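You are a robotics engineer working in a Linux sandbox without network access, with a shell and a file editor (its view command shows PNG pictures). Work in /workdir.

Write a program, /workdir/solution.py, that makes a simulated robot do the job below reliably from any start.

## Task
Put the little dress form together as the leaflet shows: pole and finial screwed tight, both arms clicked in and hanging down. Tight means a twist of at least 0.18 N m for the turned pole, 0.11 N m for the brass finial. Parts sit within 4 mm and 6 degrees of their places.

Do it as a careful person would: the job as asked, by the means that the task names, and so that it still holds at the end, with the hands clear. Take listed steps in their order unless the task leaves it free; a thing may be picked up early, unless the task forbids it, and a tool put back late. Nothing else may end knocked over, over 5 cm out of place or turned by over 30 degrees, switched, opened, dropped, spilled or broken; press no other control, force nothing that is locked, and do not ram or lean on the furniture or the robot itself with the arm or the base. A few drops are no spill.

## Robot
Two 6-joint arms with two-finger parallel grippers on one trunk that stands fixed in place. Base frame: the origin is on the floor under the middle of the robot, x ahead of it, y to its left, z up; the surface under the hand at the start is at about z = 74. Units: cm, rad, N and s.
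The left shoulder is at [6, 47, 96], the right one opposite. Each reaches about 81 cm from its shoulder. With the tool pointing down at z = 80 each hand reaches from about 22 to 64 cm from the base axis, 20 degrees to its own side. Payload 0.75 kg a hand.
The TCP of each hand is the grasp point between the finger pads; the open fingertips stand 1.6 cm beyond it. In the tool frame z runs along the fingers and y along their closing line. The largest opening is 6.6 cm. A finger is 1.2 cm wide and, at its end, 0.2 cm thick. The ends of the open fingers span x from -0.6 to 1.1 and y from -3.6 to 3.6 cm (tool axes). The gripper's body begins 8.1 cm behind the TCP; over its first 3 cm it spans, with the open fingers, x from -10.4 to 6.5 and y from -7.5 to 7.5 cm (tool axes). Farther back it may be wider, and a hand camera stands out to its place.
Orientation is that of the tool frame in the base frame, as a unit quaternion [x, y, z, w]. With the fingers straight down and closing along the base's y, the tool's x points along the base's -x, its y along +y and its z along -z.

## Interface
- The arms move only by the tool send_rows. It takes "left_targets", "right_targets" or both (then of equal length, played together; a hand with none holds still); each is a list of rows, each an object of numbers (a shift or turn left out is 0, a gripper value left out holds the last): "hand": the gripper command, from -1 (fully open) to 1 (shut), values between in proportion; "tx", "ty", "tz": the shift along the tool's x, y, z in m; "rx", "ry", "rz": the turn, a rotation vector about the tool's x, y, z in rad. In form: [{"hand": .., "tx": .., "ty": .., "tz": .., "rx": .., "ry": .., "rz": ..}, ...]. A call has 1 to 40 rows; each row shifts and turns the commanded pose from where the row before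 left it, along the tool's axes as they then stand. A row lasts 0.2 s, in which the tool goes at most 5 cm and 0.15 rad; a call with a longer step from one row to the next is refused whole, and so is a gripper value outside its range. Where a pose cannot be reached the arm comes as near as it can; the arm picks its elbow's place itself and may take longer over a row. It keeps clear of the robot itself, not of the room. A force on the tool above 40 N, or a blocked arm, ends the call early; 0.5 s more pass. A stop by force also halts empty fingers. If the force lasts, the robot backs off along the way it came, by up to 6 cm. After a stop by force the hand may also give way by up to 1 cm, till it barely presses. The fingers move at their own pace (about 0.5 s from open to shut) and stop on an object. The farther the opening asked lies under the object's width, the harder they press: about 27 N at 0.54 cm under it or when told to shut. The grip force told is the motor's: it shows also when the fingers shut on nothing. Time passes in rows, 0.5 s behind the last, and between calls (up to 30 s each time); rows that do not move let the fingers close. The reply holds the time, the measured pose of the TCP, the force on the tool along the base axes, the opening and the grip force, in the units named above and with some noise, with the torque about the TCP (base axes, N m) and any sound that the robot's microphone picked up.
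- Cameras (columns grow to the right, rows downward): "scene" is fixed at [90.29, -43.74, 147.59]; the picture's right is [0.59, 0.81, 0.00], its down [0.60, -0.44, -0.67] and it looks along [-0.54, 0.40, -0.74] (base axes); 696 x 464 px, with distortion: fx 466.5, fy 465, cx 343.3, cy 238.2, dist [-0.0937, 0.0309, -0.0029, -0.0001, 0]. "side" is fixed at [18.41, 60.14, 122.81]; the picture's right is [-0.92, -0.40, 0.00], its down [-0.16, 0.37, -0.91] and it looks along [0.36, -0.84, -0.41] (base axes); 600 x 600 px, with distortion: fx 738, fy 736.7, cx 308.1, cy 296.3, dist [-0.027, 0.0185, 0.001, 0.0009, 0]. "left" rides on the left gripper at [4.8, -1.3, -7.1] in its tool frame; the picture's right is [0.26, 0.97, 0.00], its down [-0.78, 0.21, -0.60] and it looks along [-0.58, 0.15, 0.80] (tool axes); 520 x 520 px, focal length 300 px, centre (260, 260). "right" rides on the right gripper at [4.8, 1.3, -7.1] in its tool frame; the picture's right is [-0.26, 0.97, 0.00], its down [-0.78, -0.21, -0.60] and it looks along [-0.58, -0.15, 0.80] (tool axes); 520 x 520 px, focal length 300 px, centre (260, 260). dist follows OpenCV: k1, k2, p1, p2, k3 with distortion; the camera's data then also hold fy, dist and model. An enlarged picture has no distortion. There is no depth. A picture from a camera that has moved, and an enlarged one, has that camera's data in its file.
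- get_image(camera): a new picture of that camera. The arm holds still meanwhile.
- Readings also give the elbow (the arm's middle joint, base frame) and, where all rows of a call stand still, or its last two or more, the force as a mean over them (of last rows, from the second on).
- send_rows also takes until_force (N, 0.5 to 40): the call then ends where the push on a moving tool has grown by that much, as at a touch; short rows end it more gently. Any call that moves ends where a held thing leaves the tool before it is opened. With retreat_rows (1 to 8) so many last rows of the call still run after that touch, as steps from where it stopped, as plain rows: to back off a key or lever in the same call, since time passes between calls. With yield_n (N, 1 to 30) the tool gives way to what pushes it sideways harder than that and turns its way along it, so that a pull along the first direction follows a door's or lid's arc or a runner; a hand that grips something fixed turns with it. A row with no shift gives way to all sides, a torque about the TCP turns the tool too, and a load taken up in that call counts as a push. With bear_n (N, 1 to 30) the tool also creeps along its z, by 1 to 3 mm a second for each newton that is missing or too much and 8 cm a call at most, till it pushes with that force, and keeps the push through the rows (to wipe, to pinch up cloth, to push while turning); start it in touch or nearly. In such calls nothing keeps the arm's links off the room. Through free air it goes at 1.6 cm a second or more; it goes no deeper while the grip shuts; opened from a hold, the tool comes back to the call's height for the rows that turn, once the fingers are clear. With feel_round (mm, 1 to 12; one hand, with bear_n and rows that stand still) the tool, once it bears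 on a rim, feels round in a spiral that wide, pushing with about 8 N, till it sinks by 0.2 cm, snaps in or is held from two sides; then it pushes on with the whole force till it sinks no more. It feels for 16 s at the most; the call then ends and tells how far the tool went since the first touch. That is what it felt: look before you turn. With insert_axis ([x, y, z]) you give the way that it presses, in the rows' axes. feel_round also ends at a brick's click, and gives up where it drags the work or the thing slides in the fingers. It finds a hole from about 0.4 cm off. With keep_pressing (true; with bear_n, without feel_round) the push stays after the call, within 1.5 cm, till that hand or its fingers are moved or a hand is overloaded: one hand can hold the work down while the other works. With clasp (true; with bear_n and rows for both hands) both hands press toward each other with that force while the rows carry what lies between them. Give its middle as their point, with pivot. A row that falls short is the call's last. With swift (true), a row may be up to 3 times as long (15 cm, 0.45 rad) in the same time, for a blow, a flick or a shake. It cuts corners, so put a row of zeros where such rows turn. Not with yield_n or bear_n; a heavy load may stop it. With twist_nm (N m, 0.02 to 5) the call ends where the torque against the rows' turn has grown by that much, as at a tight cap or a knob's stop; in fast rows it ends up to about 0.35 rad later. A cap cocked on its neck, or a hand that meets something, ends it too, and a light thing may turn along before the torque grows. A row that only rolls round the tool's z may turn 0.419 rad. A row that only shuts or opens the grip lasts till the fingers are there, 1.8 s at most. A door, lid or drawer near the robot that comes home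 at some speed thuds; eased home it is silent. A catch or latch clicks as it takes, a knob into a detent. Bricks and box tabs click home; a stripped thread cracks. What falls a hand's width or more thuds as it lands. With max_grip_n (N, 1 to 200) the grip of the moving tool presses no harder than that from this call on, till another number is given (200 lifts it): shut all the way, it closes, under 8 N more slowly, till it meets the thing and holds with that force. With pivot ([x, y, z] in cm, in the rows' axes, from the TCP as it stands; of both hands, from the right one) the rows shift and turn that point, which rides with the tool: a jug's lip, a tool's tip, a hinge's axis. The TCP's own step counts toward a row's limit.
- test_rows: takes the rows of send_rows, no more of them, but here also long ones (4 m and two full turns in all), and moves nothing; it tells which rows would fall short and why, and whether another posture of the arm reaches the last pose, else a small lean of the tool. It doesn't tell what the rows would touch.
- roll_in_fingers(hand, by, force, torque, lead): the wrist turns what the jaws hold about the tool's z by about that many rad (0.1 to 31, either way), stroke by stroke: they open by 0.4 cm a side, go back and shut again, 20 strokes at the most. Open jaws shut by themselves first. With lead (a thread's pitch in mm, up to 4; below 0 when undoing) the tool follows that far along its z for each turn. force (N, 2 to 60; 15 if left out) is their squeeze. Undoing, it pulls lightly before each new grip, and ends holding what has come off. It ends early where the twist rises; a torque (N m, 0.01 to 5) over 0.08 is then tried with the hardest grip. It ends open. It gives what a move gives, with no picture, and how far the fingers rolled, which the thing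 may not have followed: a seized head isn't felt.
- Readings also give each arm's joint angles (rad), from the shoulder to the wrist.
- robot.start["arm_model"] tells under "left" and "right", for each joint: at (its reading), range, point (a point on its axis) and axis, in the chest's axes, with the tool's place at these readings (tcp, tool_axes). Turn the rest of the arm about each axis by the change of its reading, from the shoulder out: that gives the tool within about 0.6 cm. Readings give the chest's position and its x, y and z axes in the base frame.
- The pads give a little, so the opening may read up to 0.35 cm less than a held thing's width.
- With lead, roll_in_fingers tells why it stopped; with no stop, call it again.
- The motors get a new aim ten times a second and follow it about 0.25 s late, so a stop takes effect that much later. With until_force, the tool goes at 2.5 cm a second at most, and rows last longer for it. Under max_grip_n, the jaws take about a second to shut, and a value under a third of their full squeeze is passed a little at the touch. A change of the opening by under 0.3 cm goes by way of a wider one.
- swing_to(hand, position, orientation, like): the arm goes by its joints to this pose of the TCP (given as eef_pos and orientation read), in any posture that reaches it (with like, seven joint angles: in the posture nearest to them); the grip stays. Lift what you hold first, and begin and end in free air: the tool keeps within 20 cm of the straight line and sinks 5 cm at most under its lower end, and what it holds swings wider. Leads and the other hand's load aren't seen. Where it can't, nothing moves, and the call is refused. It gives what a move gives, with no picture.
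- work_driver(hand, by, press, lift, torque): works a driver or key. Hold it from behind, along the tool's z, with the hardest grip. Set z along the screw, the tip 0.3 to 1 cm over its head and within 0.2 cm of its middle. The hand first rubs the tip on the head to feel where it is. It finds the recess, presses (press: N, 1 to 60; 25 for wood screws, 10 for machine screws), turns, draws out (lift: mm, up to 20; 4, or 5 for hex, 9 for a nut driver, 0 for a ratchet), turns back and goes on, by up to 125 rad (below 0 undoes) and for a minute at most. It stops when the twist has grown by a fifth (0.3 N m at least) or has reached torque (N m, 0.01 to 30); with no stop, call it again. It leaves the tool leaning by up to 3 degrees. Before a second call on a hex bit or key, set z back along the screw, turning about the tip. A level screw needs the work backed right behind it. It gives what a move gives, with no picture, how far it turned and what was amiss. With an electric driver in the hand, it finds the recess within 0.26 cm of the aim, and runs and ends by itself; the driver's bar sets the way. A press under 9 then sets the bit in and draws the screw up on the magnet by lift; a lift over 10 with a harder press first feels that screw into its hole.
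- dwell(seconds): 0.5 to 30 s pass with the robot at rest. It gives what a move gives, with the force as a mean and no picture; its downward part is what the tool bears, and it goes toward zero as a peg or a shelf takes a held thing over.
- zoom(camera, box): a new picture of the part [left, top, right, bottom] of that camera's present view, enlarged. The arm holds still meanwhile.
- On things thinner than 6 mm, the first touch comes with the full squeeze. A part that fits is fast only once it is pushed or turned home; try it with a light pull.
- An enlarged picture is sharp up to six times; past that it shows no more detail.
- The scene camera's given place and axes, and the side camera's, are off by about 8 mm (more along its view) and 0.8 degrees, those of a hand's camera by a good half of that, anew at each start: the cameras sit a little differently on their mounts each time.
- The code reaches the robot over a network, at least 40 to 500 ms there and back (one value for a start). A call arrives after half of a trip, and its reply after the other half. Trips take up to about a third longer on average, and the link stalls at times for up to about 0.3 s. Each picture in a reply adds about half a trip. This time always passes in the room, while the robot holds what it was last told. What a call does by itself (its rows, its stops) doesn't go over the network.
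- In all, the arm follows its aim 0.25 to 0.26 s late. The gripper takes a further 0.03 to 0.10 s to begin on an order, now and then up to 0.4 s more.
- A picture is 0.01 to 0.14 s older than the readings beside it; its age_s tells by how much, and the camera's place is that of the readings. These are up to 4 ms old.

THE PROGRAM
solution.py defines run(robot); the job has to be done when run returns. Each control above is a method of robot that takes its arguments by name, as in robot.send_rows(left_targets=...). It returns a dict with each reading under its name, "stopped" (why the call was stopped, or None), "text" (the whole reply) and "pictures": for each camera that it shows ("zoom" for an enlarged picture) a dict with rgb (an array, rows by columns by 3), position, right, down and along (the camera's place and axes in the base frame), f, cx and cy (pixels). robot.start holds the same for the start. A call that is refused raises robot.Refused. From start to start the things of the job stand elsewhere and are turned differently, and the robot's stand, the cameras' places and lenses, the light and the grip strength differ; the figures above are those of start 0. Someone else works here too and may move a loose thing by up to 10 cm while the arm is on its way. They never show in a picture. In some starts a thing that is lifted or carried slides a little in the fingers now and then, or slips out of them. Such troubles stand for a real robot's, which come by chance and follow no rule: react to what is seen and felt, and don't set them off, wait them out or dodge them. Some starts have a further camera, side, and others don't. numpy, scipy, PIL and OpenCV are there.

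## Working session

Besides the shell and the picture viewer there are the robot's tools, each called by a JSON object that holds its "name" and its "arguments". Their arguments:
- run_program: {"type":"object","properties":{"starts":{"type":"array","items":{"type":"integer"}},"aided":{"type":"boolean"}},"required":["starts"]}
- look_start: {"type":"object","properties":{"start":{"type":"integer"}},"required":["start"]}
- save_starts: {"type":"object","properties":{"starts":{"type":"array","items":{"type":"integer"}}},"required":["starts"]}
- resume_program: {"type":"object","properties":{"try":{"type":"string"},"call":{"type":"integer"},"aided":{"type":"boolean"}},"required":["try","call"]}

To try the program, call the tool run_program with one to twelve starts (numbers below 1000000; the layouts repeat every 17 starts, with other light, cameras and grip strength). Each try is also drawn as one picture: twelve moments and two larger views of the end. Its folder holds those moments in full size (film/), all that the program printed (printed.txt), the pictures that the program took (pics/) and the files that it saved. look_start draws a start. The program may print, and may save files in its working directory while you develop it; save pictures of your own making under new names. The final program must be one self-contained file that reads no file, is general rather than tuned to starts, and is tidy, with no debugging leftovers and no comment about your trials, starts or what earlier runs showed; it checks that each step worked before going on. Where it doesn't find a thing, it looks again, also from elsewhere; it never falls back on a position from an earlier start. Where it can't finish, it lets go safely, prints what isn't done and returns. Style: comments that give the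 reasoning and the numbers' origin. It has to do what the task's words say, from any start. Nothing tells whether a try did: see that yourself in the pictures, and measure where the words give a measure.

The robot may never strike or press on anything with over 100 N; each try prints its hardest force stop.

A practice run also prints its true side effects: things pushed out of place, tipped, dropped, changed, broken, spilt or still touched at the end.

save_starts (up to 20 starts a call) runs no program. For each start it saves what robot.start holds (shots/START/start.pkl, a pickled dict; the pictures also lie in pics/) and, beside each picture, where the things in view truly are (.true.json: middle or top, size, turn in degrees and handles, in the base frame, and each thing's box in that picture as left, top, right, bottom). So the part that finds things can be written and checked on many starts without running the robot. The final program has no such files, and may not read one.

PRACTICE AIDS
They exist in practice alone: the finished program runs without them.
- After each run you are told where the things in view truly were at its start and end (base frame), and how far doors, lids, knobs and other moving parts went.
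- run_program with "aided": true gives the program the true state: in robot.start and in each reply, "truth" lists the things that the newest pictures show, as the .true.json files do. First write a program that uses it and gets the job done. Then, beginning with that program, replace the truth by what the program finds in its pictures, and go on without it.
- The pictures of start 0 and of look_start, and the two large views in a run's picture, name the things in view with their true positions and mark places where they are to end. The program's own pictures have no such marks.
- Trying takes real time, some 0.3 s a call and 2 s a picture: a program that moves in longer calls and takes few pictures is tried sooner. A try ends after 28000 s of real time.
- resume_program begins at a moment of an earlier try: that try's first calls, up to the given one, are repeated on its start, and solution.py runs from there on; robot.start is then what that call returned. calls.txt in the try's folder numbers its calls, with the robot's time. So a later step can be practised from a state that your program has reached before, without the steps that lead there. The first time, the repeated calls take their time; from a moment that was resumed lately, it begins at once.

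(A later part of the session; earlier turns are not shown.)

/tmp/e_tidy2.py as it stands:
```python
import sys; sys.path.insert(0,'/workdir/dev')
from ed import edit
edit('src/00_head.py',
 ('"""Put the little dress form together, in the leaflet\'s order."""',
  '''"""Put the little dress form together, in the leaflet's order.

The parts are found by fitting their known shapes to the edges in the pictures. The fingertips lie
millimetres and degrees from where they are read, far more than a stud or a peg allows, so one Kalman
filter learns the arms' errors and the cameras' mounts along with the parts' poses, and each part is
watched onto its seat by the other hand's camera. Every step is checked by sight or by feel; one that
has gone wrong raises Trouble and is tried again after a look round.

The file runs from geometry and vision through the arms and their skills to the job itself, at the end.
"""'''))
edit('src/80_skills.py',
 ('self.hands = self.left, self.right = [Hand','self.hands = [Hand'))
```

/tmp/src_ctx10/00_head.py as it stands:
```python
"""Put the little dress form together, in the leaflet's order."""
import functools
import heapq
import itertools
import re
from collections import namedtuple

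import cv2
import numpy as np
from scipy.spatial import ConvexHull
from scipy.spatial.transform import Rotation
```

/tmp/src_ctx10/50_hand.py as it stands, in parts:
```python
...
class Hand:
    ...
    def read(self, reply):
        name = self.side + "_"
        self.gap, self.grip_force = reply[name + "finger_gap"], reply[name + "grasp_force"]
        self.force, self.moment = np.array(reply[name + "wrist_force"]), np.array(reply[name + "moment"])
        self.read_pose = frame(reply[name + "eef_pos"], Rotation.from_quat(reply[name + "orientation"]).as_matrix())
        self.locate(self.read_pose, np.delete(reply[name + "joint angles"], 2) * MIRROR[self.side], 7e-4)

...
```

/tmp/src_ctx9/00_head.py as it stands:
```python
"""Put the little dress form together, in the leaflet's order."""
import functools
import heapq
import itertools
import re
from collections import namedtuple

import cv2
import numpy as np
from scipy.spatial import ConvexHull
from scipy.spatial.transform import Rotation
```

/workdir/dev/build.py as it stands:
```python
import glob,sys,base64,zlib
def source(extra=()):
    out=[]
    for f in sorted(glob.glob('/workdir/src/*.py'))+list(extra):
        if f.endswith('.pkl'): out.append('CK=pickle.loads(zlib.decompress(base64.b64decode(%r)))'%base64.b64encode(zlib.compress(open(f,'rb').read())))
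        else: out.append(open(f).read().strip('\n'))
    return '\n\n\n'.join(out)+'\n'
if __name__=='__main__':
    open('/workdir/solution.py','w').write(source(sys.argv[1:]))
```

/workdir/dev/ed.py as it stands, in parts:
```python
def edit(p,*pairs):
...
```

```bash
cd /workdir; python3 - <<'EOF'
s=open('/tmp/e_tidy2.py').read()
s=s[:s.index("edit('src/80_skills.py'")]
exec(s)
EOF
head -20 src/00_head.py; time bash /tmp/mall.sh > /tmp/mall.out 2>&1; grep -E "TROUBLE|Traceback|NOWAY|JUMP" /tmp/m1.txt /tmp/m2.txt; cut -c1-200 /tmp/mall.out | head -30
```

```text
"""Put the little dress form together, in the leaflet's order.

The parts are found by fitting their known shapes to the edges in the pictures. The fingertips lie
millimetres and degrees from where they are read, far more than a stud or a peg allows, so one Kalman
filter learns the arms' errors and the cameras' mounts along with the parts' poses, and each part is
watched onto its seat by the other hand's camera. Every step is checked by sight or by feel; one that
has gone wrong raises Trouble and is tried again after a look round.

The file runs from geometry and vision through the arms and their skills to the job itself, at the end.
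"""
import functools
import heapq
import itertools
import re
from collections import namedtuple

import cv2
import numpy as np
from scipy.spatial import ConvexHull
from scipy.spatial.transform import Rotation

S 0;  L, [35., 14., 74.], []; arm R 1.8 p89; arm R 0.9 p89; foot R 1.0 p30; shift foot R 1.0 p30; dish L 1.2 p20; pole L 0.5 p20; collar R 1.6 p40; arm R 1.8 p89; arm R 0.9 p89; torso R 1.4 p70; cap L
S 1;  L, [35., 14., 74.], []; arm R 1.1 p89; arm R 1.2 p99; foot L 0.0 p0; shift foot L 0.0 p0; dish L 0.5 p10; pole L 0.2 p10; collar R 1.9 p40; arm R 1.1 p89; arm R 1.2 p99; torso L 0.4 p40; cap L 2
S 2;  L, [36., 15., 74.], []; arm R 1.1 p89; arm R 1.2 p99; foot L 0.6 p10; shift foot L 0.6 p10; dish L 0.3 p0; pole L 1.0 p30; collar L 0.2 p0; arm R 1.1 p89; arm R 1.2 p99; torso L 0.3 p40; cap L 2
S 3;  L, [35., 14., 74.], []; arm R 1.8 p89; arm R 0.9 p89; foot L 0.0 p0; shift foot L 0.0 p0; dish L 0.3 p0; pole R 1.1 p40; collar L 0.3 p10; arm R 0.9 p89; arm R 1.8 p89; torso L 0.3 p40; cap L 1.
S 4;  L, [37., 16., 74.], []; arm R 1.3 p99; arm R 1.2 p99; foot R 1.8 p40; shift foot R 1.8 p40; dish L 0.3 p0; pole L 1.0 p30; collar L 0.0 p0; arm R 1.3 p99; arm R 1.2 p99; torso L 0.2 p40; cap L 1
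S 5;  L, [32., 13., 74.], [dish]; shift dish L 0.7 p0; arm R 1.0 p89; arm R 0.9 p89; foot L 1.4 p10; shift foot L 1.4 p10; dish L 0.3 p0; pole L 0.0 p0; collar L 0.5 p10; arm R 0.9 p89; arm R 1.0 p89;
S 6;  L, [36., 15., 74.], [cap]; shift cap L 0.6 p0; arm R 1.1 p89; arm R 0.9 p89; foot L 0.6 p10; shift foot L 0.6 p10; dish L 0.3 p0; pole L 0.5 p20; collar R 2.4 p40; arm R 0.9 p89; arm R 1.1 p89; 
S 7;  L, [39., 18., 74.], []; arm R 1.8 p89; arm R 1.0 p89; foot L 1.1 p30; shift foot L 1.1 p30; dish L 0.3 p0; pole L 0.2 p10; collar L 0.0 p0; arm R 1.8 p89; arm R 1.0 p89; torso L 1.0 p60; cap L 0
S 8;  L, [32., 12., 74.], []; arm R 1.0 p89; arm R 0.8 p89; foot R 0.9 p20; shift foot R 0.9 p20; dish L 0.4 p0; pole R 0.7 p30; collar R 1.5 p40; arm R 1.0 p89; arm R 0.8 p89; torso L 1.0 p60; cap L 
S 9;  L, [38., 16., 74.], [cap]; shift cap L 0.6 p0; arm R 1.0 p89; arm R 0.8 p89; foot L 1.0 p10; shift foot L 1.0 p10; dish L 0.3 p0; pole L 1.2 p40; collar L 0.1 p0; arm R 0.8 p89; arm R 1.0 p89; t
S 10;  L, [35., 14., 74.], [torso]; shift torso R 3.2 p50; arm R 1.8 p89; arm R 1.0 p89; foot L 1.0 p10; shift foot L 1.0 p10; dish L 0.3 p0; pole L 0.0 p0; collar L 0.3 p10; arm R 1.0 p89; arm R 1.8 
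S 11;  L, [35., 14., 74.], [cap]; shift cap L 0.8 p0; arm R 1.0 p89; arm R 0.7 p89; foot L 0.0 p0; shift foot L 0.0 p0; dish L 0.4 p0; pole L 0.0 p0; collar L 1.9 p40; arm R 1.0 p89; arm R 0.7 p89; to
S 12;  L, [33., 12., 74.], [collar]; shift collar L 0.6 p0; arm R 0.8 p89; arm R 0.9 p89; foot L 0.0 p0; shift foot L 0.0 p0; dish L 0.3 p0; pole L 0.0 p0; collar L 0.0 p0; arm R 0.8 p89; arm R 0.9 p8
S 13;  L, [34., 13., 74.], [dish]; shift dish L 0.7 p0; arm R 1.0 p89; arm R 1.2 p99; foot R 0.8 p20; shift foot R 0.8 p20; dish L 0.3 p0; pole R 1.5 p40; collar L 0.1 p0; arm R 1.0 p89; arm R 1.2 p99
S 14;  L, [37., 16., 74.], []; arm R 1.1 p89; arm R 0.9 p89; foot L 0.0 p0; shift foot L 0.0 p0; dish L 0.3 p0; pole L 0.4 p10; collar L 0.1 p0; arm R 0.9 p89; arm R 1.1 p89; torso L 0.2 p40; cap L 1.
S 15;  L, [35., 15., 74.], []; arm R 1.2 p99; arm R 1.1 p89; foot R 1.3 p30; shift foot R 1.3 p30; dish L 1.0 p20; pole R 1.7 p40; collar L 0.2 p0; arm R 1.2 p99; arm R 1.1 p89; torso R 1.5 p70; cap L
S 16;  L, [35., 14., 74.], [finial]; shift finial L 0.6 p0; arm R 0.9 p89; arm R 1.9 p89; foot L 1.9 p20; shift foot L 1.9 p20; dish L 1.0 p20; pole L 1.2 p40; collar L 0.1 p0; arm R 0.9 p89; arm R 1.

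real	3m49.830s
user	6m49.891s
sys	0m0.495s
```

```bash
cd /workdir; python3 dev/build.py; python3 -m py_compile solution.py && echo ok; wc -l solution.py; grep -n "open(\|pickle\|truth\|import time\|import os" solution.py; md5sum solution.py; cp solution.py /tmp/solution_v10.py; df -h /workdir | tail -1
```

```text
ok
2974 solution.py
94ed2abaa1c9ee2596f5d1426fb3fe06  solution.py
/dev/vda        252G  8.7G   73G  11% /
```

{"name": "run_program", "arguments": {"starts": [129,130,131,132,133,134,135,136,137,138]}}

```text
start 129: the program ran to its end; ended at 1234 s after 720 calls; force stops 0; side effects: none; picture: runs/047_start129/film.png
truly, at the start (base frame, cm): iron foot middle [44.0, 2.9, 76.0], turned -97.0 degrees; pin dish middle [45.0, 26.5, 74.7], turned -89.0 degrees; brass collar middle [33.4, -9.2, 74.7], turned 143.0 degrees; linen torso middle [38.1, 17.1, 84.9], turned 98.0 degrees; neck cap middle [29.4, 2.4, 74.5], turned -48.0 degrees; padded arm middle [43.8, -16.4, 74.9], turned 3.0 degrees; padded arm middle [48.7, -9.1, 74.9], turned 173.0 degrees; turned pole middle [53.0, 14.7, 80.3], turned -106.0 degrees; brass finial middle [53.7, 0.4, 75.8], turned 29.0 degrees; full bobbin middle [50.5, 29.7, 74.6], turned -90.0 degrees; cotton reel middle [56.5, 29.7, 76.2], turned -90.0 degrees; full bobbin middle [50.5, 35.0, 74.6], turned -90.0 degrees; cotton reel middle [56.5, 35.0, 76.2], turned -90.0 degrees; full bobbin middle [50.5, 40.3, 74.6], turned -90.0 degrees; leaflet middle [68.6, 2.1, 87.3], turned -92.0 degrees; cotton reel middle [56.5, 40.3, 76.2], turned -90.0 degrees
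truly, at the end (base frame, cm): iron foot middle [34.9, 13.7, 76.0], turned -127.0 degrees; pin dish middle [34.9, 13.7, 76.9], turned 132.0 degrees; brass collar middle [34.9, 13.7, 83.7], turned 177.0 degrees; linen torso middle [34.9, 13.8, 95.3], turned -75.0 degrees; neck cap middle [34.9, 13.8, 104.9], turned 84.0 degrees; padded arm middle [36.6, 8.0, 93.5], turned 15.0 degrees; padded arm middle [33.5, 19.5, 93.5], turned -165.0 degrees; turned pole middle [34.9, 13.7, 82.9], turned -138.0 degrees; brass finial middle [34.9, 13.7, 107.2], turned 164.0 degrees; satin ribbon reel middle [52.0, -44.2, 77.1], turned 155.0 degrees; full bobbin middle [50.5, 40.3, 74.6], turned -90.0 degrees; satin ribbon reel middle [52.0, -48.6, 77.1], turned 155.0 degrees; full bobbin middle [50.5, 35.0, 74.6], turned -90.0 degrees; full bobbin middle [50.5, 45.6, 74.6], turned -90.0 degrees; full bobbin middle [50.5, 29.7, 74.6], turned -90.0 degrees; satin ribbon reel middle [52.0, -53.0, 77.1], turned 154.0 degrees
The dress form is together.

start 130: the program ran to its end; ended at 1206 s after 710 calls; force stops 0; side effects: none; picture: runs/047_start130/film.png
truly, at the start (base frame, cm): iron foot middle [37.2, 26.3, 76.0], turned 17.0 degrees; pin dish middle [59.3, 25.5, 74.7], turned 116.0 degrees; brass collar middle [31.5, 1.7, 74.7], turned -62.0 degrees; linen torso middle [30.0, -6.8, 84.9], turned -97.0 degrees; neck cap middle [35.2, 13.0, 74.5], turned 106.0 degrees; padded arm middle [50.9, -9.5, 74.9], turned -18.0 degrees; padded arm middle [48.8, 4.5, 74.9], turned 157.0 degrees; turned pole middle [50.2, 12.7, 80.3], turned -113.0 degrees; brass finial middle [60.7, 5.4, 75.8], turned 35.0 degrees; full bobbin middle [50.5, 34.7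, 74.6], turned -90.0 degrees; cotton reel middle [56.5, 34.7, 76.2], turned -90.0 degrees; full bobbin middle [50.5, 40.0, 74.6], turned -90.0 degrees; cotton reel middle [56.5, 40.0, 76.2], turned -90.0 degrees; full bobbin middle [50.5, 45.3, 74.6], turned -90.0 degrees; cotton reel middle [56.5, 45.3, 76.2], turned -90.0 degrees; full bobbin middle [50.5, 50.6, 74.6], turned -90.0 degrees
truly, at the end (base frame, cm): iron foot middle [30.8, 14.0, 76.0], turned -43.0 degrees; pin dish middle [30.9, 14.1, 76.9], turned 54.0 degrees; brass collar middle [30.8, 14.0, 83.7], turned -94.0 degrees; linen torso middle [30.9, 14.1, 95.3], turned 59.0 degrees; neck cap middle [30.9, 14.0, 104.9], turned -71.0 degrees; padded arm middle [33.8, 19.2, 93.5], turned 149.0 degrees; padded arm middle [27.8, 9.0, 93.5], turned -31.0 degrees; turned pole middle [30.8, 14.0, 82.9], turned -139.0 degrees; brass finial middle [30.9, 14.0, 107.2], turned 162.0 degrees; satin ribbon reel middle [52.0, -39.2, 77.1], turned 155.0 degrees; satin ribbon reel middle [52.0, -43.6, 77.1], turned 155.0 degrees; satin ribbon reel middle [52.0, -48.0, 77.1], turned 154.0 degrees; full bobbin middle [50.5, 40.0, 74.6], turned -90.0 degrees; full bobbin middle [50.5, 34.7, 74.6], turned -90.0 degrees; full bobbin middle [50.5, 45.3, 74.6], turned -90.0 degrees; cotton reel middle [56.5, 40.0, 76.2], turned -90.0 degrees
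Step 1, the iron foot: the neck cap is not where it was.
Step 3, the pole, screwed tight: the turned pole is not seen on the iron foot.
The dress form is together.

start 131: the program ran to its end; ended at 1325 s after 745 calls; force stops 0; side effects: none; picture: runs/047_start131/film.png
truly, at the start (base frame, cm): iron foot middle [40.6, 7.5, 76.0], turned -88.0 degrees; pin dish middle [36.0, 24.2, 74.7], turned 142.0 degrees; brass collar middle [30.0, 6.1, 74.7], turned -167.0 degrees; linen torso middle [34.8, -9.3, 85.0], turned -102.0 degrees; neck cap middle [54.8, 5.5, 74.5], turned 180.0 degrees; padded arm middle [56.1, -10.5, 74.9], turned 17.0 degrees; padded arm middle [54.2, -2.0, 74.9], turned -176.0 degrees; turned pole middle [42.1, 16.8, 80.3], turned -93.0 degrees; brass finial middle [51.6, 12.2, 75.8], turned 63.0 degrees; full bobbin middle [50.5, 34.7, 74.6], turned -90.0 degrees; cotton reel middle [56.5, 34.7, 76.2], turned -90.0 degrees; full bobbin middle [50.5, 40.0, 74.6], turned -90.0 degrees; cotton reel middle [56.5, 40.0, 76.2], turned -90.0 degrees; full bobbin middle [50.5, 45.3, 74.6], turned -90.0 degrees; cotton reel middle [56.5, 45.3, 76.2], turned -90.0 degrees; full bobbin middle [50.5, 50.6, 74.6], turned -90.0 degrees
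truly, at the end (base frame, cm): iron foot middle [32.2, 11.8, 76.0], turned -129.0 degrees; pin dish middle [32.2, 11.8, 76.9], turned 83.0 degrees; brass collar middle [32.2, 11.8, 83.7], turned 161.0 degrees; linen torso middle [32.2, 11.8, 95.3], turned 164.0 degrees; neck cap middle [32.2, 11.8, 104.9], turned 94.0 degrees; padded arm middle [37.9, 10.1, 93.5], turned 74.0 degrees; padded arm middle [26.4, 13.4, 93.5], turned -106.0 degrees; turned pole middle [32.2, 11.8, 82.9], turned -144.0 degrees; brass finial middle [32.2, 11.8, 107.2], turned -90.0 degrees; satin ribbon reel middle [52.0, -39.2, 77.1], turned 155.0 degrees; satin ribbon reel middle [52.0, -43.6, 77.1], turned 155.0 degrees; satin ribbon reel middle [52.0, -48.0, 77.1], turned 154.0 degrees; full bobbin middle [50.5, 40.0, 74.6], turned -90.0 degrees; full bobbin middle [50.5, 34.7, 74.6], turned -90.0 degrees; full bobbin middle [50.5, 45.3, 74.6], turned -90.0 degrees; reel rest middle [52.0, -48.0, 75.0], turned -90.0 degrees
Step 6, the neck cap: the neck cap is not where it was.
The dress form is together.

start 132: the program ran to its end; ended at 1077 s after 665 calls; force stops 0; side effects: none; picture: runs/047_start132/film.png
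truly, at the start (base frame, cm): iron foot middle [39.5, -5.8, 76.0], turned -110.0 degrees; pin dish middle [31.4, 11.1, 74.7], turned -113.0 degrees; brass collar middle [42.9, 16.0, 74.7], turned 24.0 degrees; linen torso middle [31.8, -21.9, 85.0], turned -113.0 degrees; neck cap middle [51.0, -2.9, 74.5], turned -163.0 degrees; padded arm middle [52.5, -24.0, 74.9], turned -20.0 degrees; padded arm middle [49.1, -16.1, 74.9], turned -180.0 degrees; turned pole middle [52.6, -9.5, 80.3], turned -113.0 degrees; brass finial middle [46.2, 7.8, 75.8], turned 1.0 degrees; full bobbin middle [50.5, 19.7, 74.6], turned -90.0 degrees; full bobbin middle [50.5, 25.0, 74.6], turned -90.0 degrees; cotton reel middle [56.5, 19.7, 76.2], turned -90.0 degrees; full bobbin middle [50.5, 30.3, 74.6], turned -90.0 degrees; cotton reel middle [56.5, 25.0, 76.2], turned -90.0 degrees; cotton reel middle [56.5, 30.3, 76.2], turned -90.0 degrees; full bobbin middle [50.5, 35.6, 74.6], turned -90.0 degrees
truly, at the end (base frame, cm): iron foot middle [31.7, 12.2, 76.0], turned -102.0 degrees; pin dish middle [31.7, 12.3, 76.9], turned -154.0 degrees; linen torso middle [31.6, 12.2, 95.3], turned 59.0 degrees; neck cap middle [31.6, 12.2, 104.9], turned -16.0 degrees; padded arm middle [34.6, 17.3, 93.5], turned 149.0 degrees; padded arm middle [28.5, 7.2, 93.5], turned -31.0 degrees; turned pole middle [31.7, 12.2, 82.9], turned -118.0 degrees; brass finial middle [31.7, 12.2, 107.2], turned 161.0 degrees; full bobbin middle [50.5, 35.6, 74.6], turned -90.0 degrees; full bobbin middle [50.5, 40.9, 74.6], turned -90.0 degrees; full bobbin middle [50.5, 30.3, 74.6], turned -90.0 degrees; satin ribbon reel middle [52.0, -54.2, 77.1], turned 155.0 degrees; cotton reel middle [56.5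, 35.6, 76.2], turned -90.0 degrees; cotton reel middle [56.5, 40.9, 76.2], turned -90.0 degrees; full bobbin middle [50.5, 25.0, 74.6], turned -90.0 degrees; cotton reel middle [56.5, 30.3, 76.2], turned -90.0 degrees
The dress form is together.

start 133: the program ran to its end; ended at 1315 s after 740 calls; force stops 0; side effects: none; picture: runs/047_start133/film.png
truly, at the start (base frame, cm): iron foot middle [40.7, 7.3, 76.0], turned 83.0 degrees; pin dish middle [48.0, 22.3, 74.7], turned 173.0 degrees; brass collar middle [28.2, -3.9, 74.7], turned 83.0 degrees; linen torso middle [30.7, -17.9, 84.9], turned -100.0 degrees; neck cap middle [28.8, 11.5, 74.5], turned 166.0 degrees; padded arm middle [47.2, -13.2, 74.9], turned 2.0 degrees; padded arm middle [46.2, -4.2, 74.9], turned 179.0 degrees; turned pole middle [56.9, 9.3, 80.3], turned -111.0 degrees; brass finial middle [59.7, -14.4, 75.8], turned -2.0 degrees; full bobbin middle [50.5, 29.7, 74.6], turned -90.0 degrees; cotton reel middle [56.5, 29.7, 76.2], turned -90.0 degrees; full bobbin middle [50.5, 35.0, 74.6], turned -90.0 degrees; cotton reel middle [56.5, 35.0, 76.2], turned -90.0 degrees; full bobbin middle [50.5, 40.3, 74.6], turned -90.0 degrees
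truly, at the end (base frame, cm): iron foot middle [37.5, 14.8, 76.0], turned 70.0 degrees; pin dish middle [37.6, 14.7, 76.9], turned -150.0 degrees; brass collar middle [37.5, 14.8, 83.7], turned 67.0 degrees; linen torso middle [37.5, 14.7, 95.3], turned 150.0 degrees; neck cap middle [37.5, 14.7, 104.9], turned -89.0 degrees; padded arm middle [42.6, 11.6, 93.5], turned 60.0 degrees; padded arm middle [32.4, 17.7, 93.5], turned -120.0 degrees; turned pole middle [37.5, 14.8, 82.9], turned -141.0 degrees; brass finial middle [37.5, 14.8, 107.2], turned -128.0 degrees; satin ribbon reel middle [52.0, -44.2, 77.1], turned 155.0 degrees; satin ribbon reel middle [52.0, -48.6, 77.1], turned 155.0 degrees; full bobbin middle [50.5, 40.3, 74.6], turned -90.0 degrees; full bobbin middle [50.5, 35.0, 74.6], turned -90.0 degrees; full bobbin middle [50.5, 45.6, 74.6], turned -90.0 degrees; full bobbin middle [50.5, 29.7, 74.6], turned -90.0 degrees; satin ribbon reel middle [52.0, -53.0, 77.1], turned 154.0 degrees
Step 2, the pin dish: the pin dish is not where it was.
The dress form is together.

start 134: the program ran to its end; ended at 1090 s after 660 calls; force stops 0; side effects: none; picture: runs/047_start134/film.png
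truly, at the start (base frame, cm): iron foot middle [46.6, -10.4, 76.0], turned -82.0 degrees; pin dish middle [57.6, 5.9, 74.7], turned 5.0 degrees; brass collar middle [43.5, 11.4, 74.7], turned -159.0 degrees; linen torso middle [38.1, -29.6, 84.9], turned -96.0 degrees; neck cap middle [32.2, 1.5, 74.5], turned 80.0 degrees; padded arm middle [55.6, -29.1, 74.9], turned 20.0 degrees; padded arm middle [50.6, -20.9, 74.9], turned 179.0 degrees; turned pole middle [55.8, -13.9, 80.3], turned -92.0 degrees; brass finial middle [33.9, -13.7, 75.8], turned 130.0 degrees; full bobbin middle [55.5, 14.7, 74.6], turned -90.0 degrees; full bobbin middle [55.5, 20.0, 74.6], turned -90.0 degrees
truly, at the end (base frame, cm): iron foot middle [35.3, 16.7, 76.0], turned -67.0 degrees; pin dish middle [35.4, 16.7, 76.9], turned -159.0 degrees; brass collar middle [35.3, 16.7, 83.7], turned -175.0 degrees; linen torso middle [35.3, 16.7, 95.3], turned 150.0 degrees; neck cap middle [35.3, 16.6, 104.9], turned -9.0 degrees; padded arm middle [40.4, 13.6, 93.5], turned 60.0 degrees; padded arm middle [30.1, 19.6, 93.5], turned -120.0 degrees; turned pole middle [35.3, 16.7, 82.9], turned -133.0 degrees; brass finial middle [35.3, 16.7, 107.2], turned 9.0 degrees; full bobbin middle [55.5, 35.9, 74.6], turned -90.0 degrees; full bobbin middle [55.5, 30.6, 74.6], turned -90.0 degrees; full bobbin middle [55.5, 25.3, 74.6], turned -90.0 degrees; cotton reel middle [61.5, 35.9, 76.2], turned -90.0 degrees; cotton reel middle [61.5, 30.6, 76.2], turned -90.0 degrees
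The dress form is together.

start 135: the program ran to its end; ended at 1428 s after 763 calls; force stops 0; side effects: none; picture: runs/047_start135/film.png
truly, at the start (base frame, cm): iron foot middle [43.5, -3.0, 76.0], turned -90.0 degrees; pin dish middle [57.5, 7.7, 74.7], turned -81.0 degrees; brass collar middle [45.3, 18.5, 74.7], turned 18.0 degrees; linen torso middle [34.5, -17.3, 85.0], turned -60.0 degrees; neck cap middle [46.5, 6.1, 74.5], turned 102.0 degrees; padded arm middle [56.4, -17.9, 74.9], turned 4.0 degrees; padded arm middle [49.1, -11.1, 74.9], turned -180.0 degrees; turned pole middle [57.3, -3.1, 80.3], turned -73.0 degrees; brass finial middle [38.1, 18.1, 75.8], turned 120.0 degrees; full bobbin middle [50.5, 24.7, 74.6], turned -90.0 degrees; full bobbin middle [50.5, 30.0, 74.6], turned -90.0 degrees; cotton reel middle [56.5, 24.7, 76.2], turned -90.0 degrees; cotton reel middle [56.5, 30.0, 76.2], turned -90.0 degrees; full bobbin middle [50.5, 35.3, 74.6], turned -90.0 degrees; cotton reel middle [56.5, 35.3, 76.2], turned -90.0 degrees; cotton reel middle [56.5, 40.6, 76.2], turned -90.0 degrees
truly, at the end (base frame, cm): iron foot middle [29.6, 10.8, 76.0], turned -120.0 degrees; pin dish middle [29.5, 10.8, 76.9], turned -110.0 degrees; brass collar middle [29.6, 10.8, 83.7], turned 17.0 degrees; linen torso middle [29.6, 10.8, 95.3], turned 164.0 degrees; neck cap middle [29.6, 10.7, 104.9], turned -50.0 degrees; padded arm middle [23.8, 12.3, 93.5], turned -106.0 degrees; padded arm middle [35.3, 9.1, 93.5], turned 74.0 degrees; turned pole middle [29.6, 10.8, 82.9], turned -67.0 degrees; brass finial middle [29.6, 10.8, 107.2], turned -3.0 degrees; satin ribbon reel middle [52.0, -49.2, 77.1], turned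 155.0 degrees; full bobbin middle [50.5, 35.3, 74.6], turned -90.0 degrees; full bobbin middle [50.5, 30.0, 74.6], turned -90.0 degrees; satin ribbon reel middle [52.0, -53.6, 77.1], turned 155.0 degrees; cotton reel middle [56.5, 35.3, 76.2], turned -90.0 degrees; full bobbin middle [50.5, 24.7, 74.6], turned -90.0 degrees; cotton reel middle [56.5, 30.0, 76.2], turned -90.0 degrees
Step 3, the pole, screwed tight: the fingers are 1.6 cm apart on the turned pole.
The dress form is together.

start 136: the program ran to its end; ended at 1192 s after 642 calls; force stops 0; side effects: none; picture: runs/047_start136/film.png
truly, at the start (base frame, cm): iron foot middle [42.3, -12.1, 76.0], turned -92.0 degrees; pin dish middle [54.9, 4.4, 74.7], turned 68.0 degrees; brass collar middle [56.3, -4.2, 74.7], turned 36.0 degrees; linen torso middle [33.9, -28.5, 84.9], turned 128.0 degrees; neck cap middle [31.9, -2.2, 74.5], turned -25.0 degrees; padded arm middle [51.2, -27.0, 74.9], turned -5.0 degrees; padded arm middle [49.1, -21.1, 74.9], turned -180.0 degrees; turned pole middle [47.8, -0.9, 80.3], turned -90.0 degrees; brass finial middle [30.3, -9.9, 75.8], turned -157.0 degrees; satin ribbon reel middle [52.0, -59.2, 77.1], turned 155.0 degrees; satin ribbon reel middle [52.0, -63.6, 77.1], turned 155.0 degrees; satin ribbon reel middle [62.0, -59.2, 77.1], turned 155.0 degrees; full bobbin middle [50.5, 14.7, 74.6], turned -90.0 degrees; full bobbin middle [50.5, 20.0, 74.6], turned -90.0 degrees; satin ribbon reel middle [52.0, -68.0, 77.1], turned 154.0 degrees; satin ribbon reel middle [62.0, -63.6, 77.1], turned 155.0 degrees
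truly, at the end (base frame, cm): iron foot middle [35.1, 14.4, 76.0], turned 8.0 degrees; pin dish middle [35.2, 14.4, 76.9], turned 16.0 degrees; brass collar middle [35.1, 14.4, 83.7], turned 40.0 degrees; linen torso middle [35.1, 14.4, 95.3], turned 45.0 degrees; neck cap middle [35.2, 14.3, 104.9], turned -146.0 degrees; padded arm middle [39.4, 18.6, 93.5], turned 135.0 degrees; padded arm middle [30.8, 10.3, 93.5], turned -45.0 degrees; turned pole middle [35.1, 14.4, 82.9], turned -108.0 degrees; brass finial middle [35.2, 14.4, 107.2], turned 79.0 degrees; full bobbin middle [50.5, 35.9, 74.6], turned -90.0 degrees; full bobbin middle [50.5, 30.6, 74.6], turned -90.0 degrees; cotton reel middle [56.5, 35.9, 76.2], turned -90.0 degrees; full bobbin middle [50.5, 25.3, 74.6], turned -90.0 degrees; cotton reel middle [56.5, 30.6, 76.2], turned -90.0 degrees; cotton reel middle [56.5, 25.3, 76.2], turned -90.0 degrees; full bobbin middle [50.5, 20.0, 74.6], turned -90.0 degrees
The dress form is together.

start 137: the program ran to its end; ended at 1225 s after 720 calls; force stops 0; side effects: none; picture: runs/047_start137/film.png
truly, at the start (base frame, cm): iron foot middle [40.9, 10.0, 76.0], turned -91.0 degrees; pin dish middle [41.6, -3.6, 74.7], turned -158.0 degrees; brass collar middle [60.5, -17.9, 74.7], turned -62.0 degrees; linen torso middle [32.4, -19.4, 85.0], turned -102.0 degrees; neck cap middle [54.2, -0.9, 74.5], turned -90.0 degrees; padded arm middle [48.5, -24.2, 74.9], turned -17.0 degrees; padded arm middle [46.9, -13.2, 74.9], turned -175.0 degrees; turned pole middle [50.8, 6.1, 80.3], turned -72.0 degrees; brass finial middle [37.5, -28.6, 75.8], turned 99.0 degrees; full bobbin middle [50.5, 19.7, 74.6], turned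 -90.0 degrees; satin ribbon reel middle [52.0, -54.2, 77.1], turned 155.0 degrees; full bobbin middle [50.5, 25.0, 74.6], turned -90.0 degrees; cotton reel middle [56.5, 19.7, 76.2], turned -90.0 degrees
truly, at the end (base frame, cm): iron foot middle [34.7, 13.8, 76.0], turned 143.0 degrees; pin dish middle [34.7, 13.9, 76.9], turned 89.0 degrees; linen torso middle [34.7, 13.9, 95.3], turned 45.0 degrees; neck cap middle [34.7, 13.9, 104.9], turned 59.0 degrees; padded arm middle [38.8, 18.2, 93.5], turned 135.0 degrees; padded arm middle [30.5, 9.7, 93.5], turned -45.0 degrees; turned pole middle [34.7, 13.8, 82.9], turned 150.0 degrees; brass finial middle [34.7, 13.9, 107.2], turned -137.0 degrees; full bobbin middle [50.5, 40.9, 74.6], turned -90.0 degrees; full bobbin middle [50.5, 35.6, 74.6], turned -90.0 degrees; full bobbin middle [50.5, 30.3, 74.6], turned -90.0 degrees; satin ribbon reel middle [52.0, -54.2, 77.1], turned 155.0 degrees; full bobbin middle [50.5, 25.0, 74.6], turned -90.0 degrees; cotton reel middle [56.5, 30.3, 76.2], turned -90.0 degrees; satin ribbon reel middle [52.0, -58.6, 77.1], turned 155.0 degrees; cotton reel middle [56.5, 25.0, 76.2], turned -90.0 degrees
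The dress form is together.

start 138: the program ran to its end; ended at 1224 s after 677 calls; force stops 0; side effects: none; picture: runs/047_start138/film.png
truly, at the start (base frame, cm): iron foot middle [34.0, -1.9, 76.0], turned 65.0 degrees; pin dish middle [46.7, 11.2, 74.7], turned -13.0 degrees; brass collar middle [27.4, 9.1, 74.7], turned 69.0 degrees; linen torso middle [31.1, -16.1, 84.9], turned 27.0 degrees; neck cap middle [48.2, 1.7, 74.5], turned 152.0 degrees; padded arm middle [47.2, -23.3, 74.9], turned 12.0 degrees; padded arm middle [49.9, -15.6, 74.9], turned -178.0 degrees; turned pole middle [46.6, -9.7, 80.3], turned -72.0 degrees; brass finial middle [53.5, -8.4, 75.8], turned 99.0 degrees; full bobbin middle [50.5, 19.7, 74.6], turned -90.0 degrees; full bobbin middle [50.5, 25.0, 74.6], turned -90.0 degrees; cotton reel middle [56.5, 19.7, 76.2], turned -90.0 degrees; full bobbin middle [50.5, 30.3, 74.6], turned -90.0 degrees; cotton reel middle [56.5, 25.0, 76.2], turned -90.0 degrees; cotton reel middle [56.5, 30.3, 76.2], turned -90.0 degrees; full bobbin middle [50.5, 35.6, 74.6], turned -90.0 degrees
truly, at the end (base frame, cm): iron foot middle [35.6, 14.7, 76.0], turned 7.0 degrees; pin dish middle [35.6, 14.6, 76.9], turned -88.0 degrees; brass collar middle [35.6, 14.7, 83.7], turned 27.0 degrees; linen torso middle [35.6, 14.7, 95.3], turned -135.0 degrees; neck cap middle [35.6, 14.7, 104.9], turned 31.0 degrees; padded arm middle [39.9, 18.8, 93.5], turned 135.0 degrees; padded arm middle [31.5, 10.4, 93.5], turned -45.0 degrees; turned pole middle [35.6, 14.7, 82.9], turned 96.0 degrees; brass finial middle [35.6, 14.7, 107.2], turned -55.0 degrees; full bobbin middle [50.5, 40.9, 74.6], turned -90.0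 degrees; full bobbin middle [50.5, 35.6, 74.6], turned -90.0 degrees; full bobbin middle [50.5, 30.3, 74.6], turned -90.0 degrees; satin ribbon reel middle [52.0, -54.2, 77.1], turned 155.0 degrees; cotton reel middle [56.5, 40.9, 76.2], turned -90.0 degrees; cotton reel middle [56.5, 35.6, 76.2], turned -90.0 degrees; full bobbin middle [50.5, 25.0, 74.6], turned -90.0 degrees
The dress form is together.
```

View /workdir/runs/047_start132/film.png

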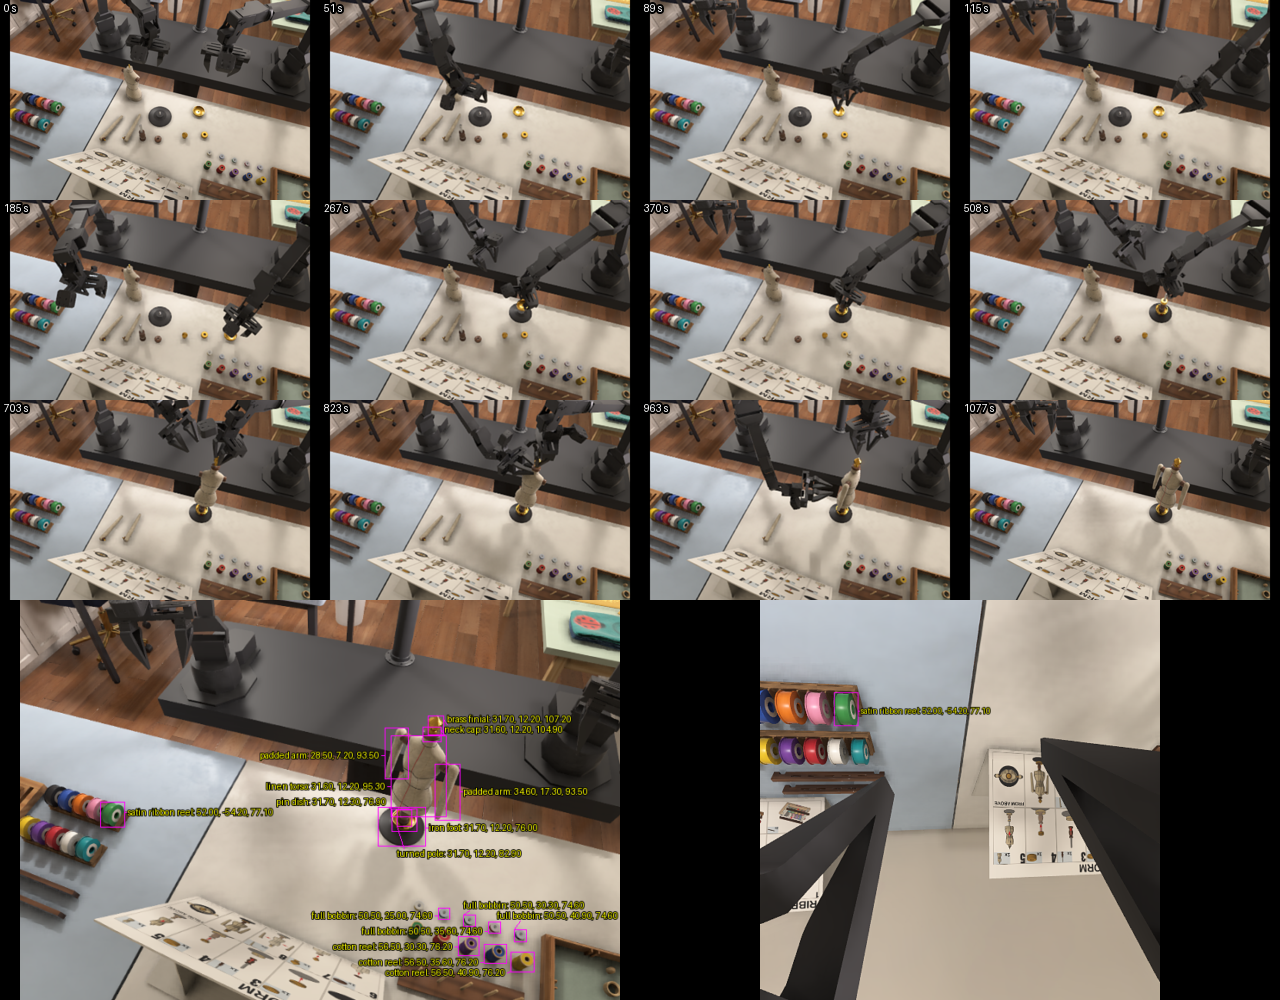

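```bash
cd /workdir/runs/047_start130; ls; ls pics | wc -l; ls pics | head -8; head -12 calls.txt; cat printed.txt
```

```text
calls.txt
film
film.png
pics
printed.txt
solution.py
376
000_left.json
000_left.png
000_right.json
000_right.png
000_scene.json
000_scene.png
000_side.json
000_side.png
1 2.1 s send_rows
2 5.3 s send_rows
3 11.1 s send_rows
4 11.3 s zoom
5 12.1 s zoom
6 15.4 s send_rows
7 15.6 s get_image
8 19.9 s send_rows
9 20.0 s get_image
10 26.0 s send_rows
11 29.1 s send_rows
12 29.3 s get_image
Step 1, the iron foot: the neck cap is not where it was.
Step 3, the pole, screwed tight: the turned pole is not seen on the iron foot.
The dress form is together.
```

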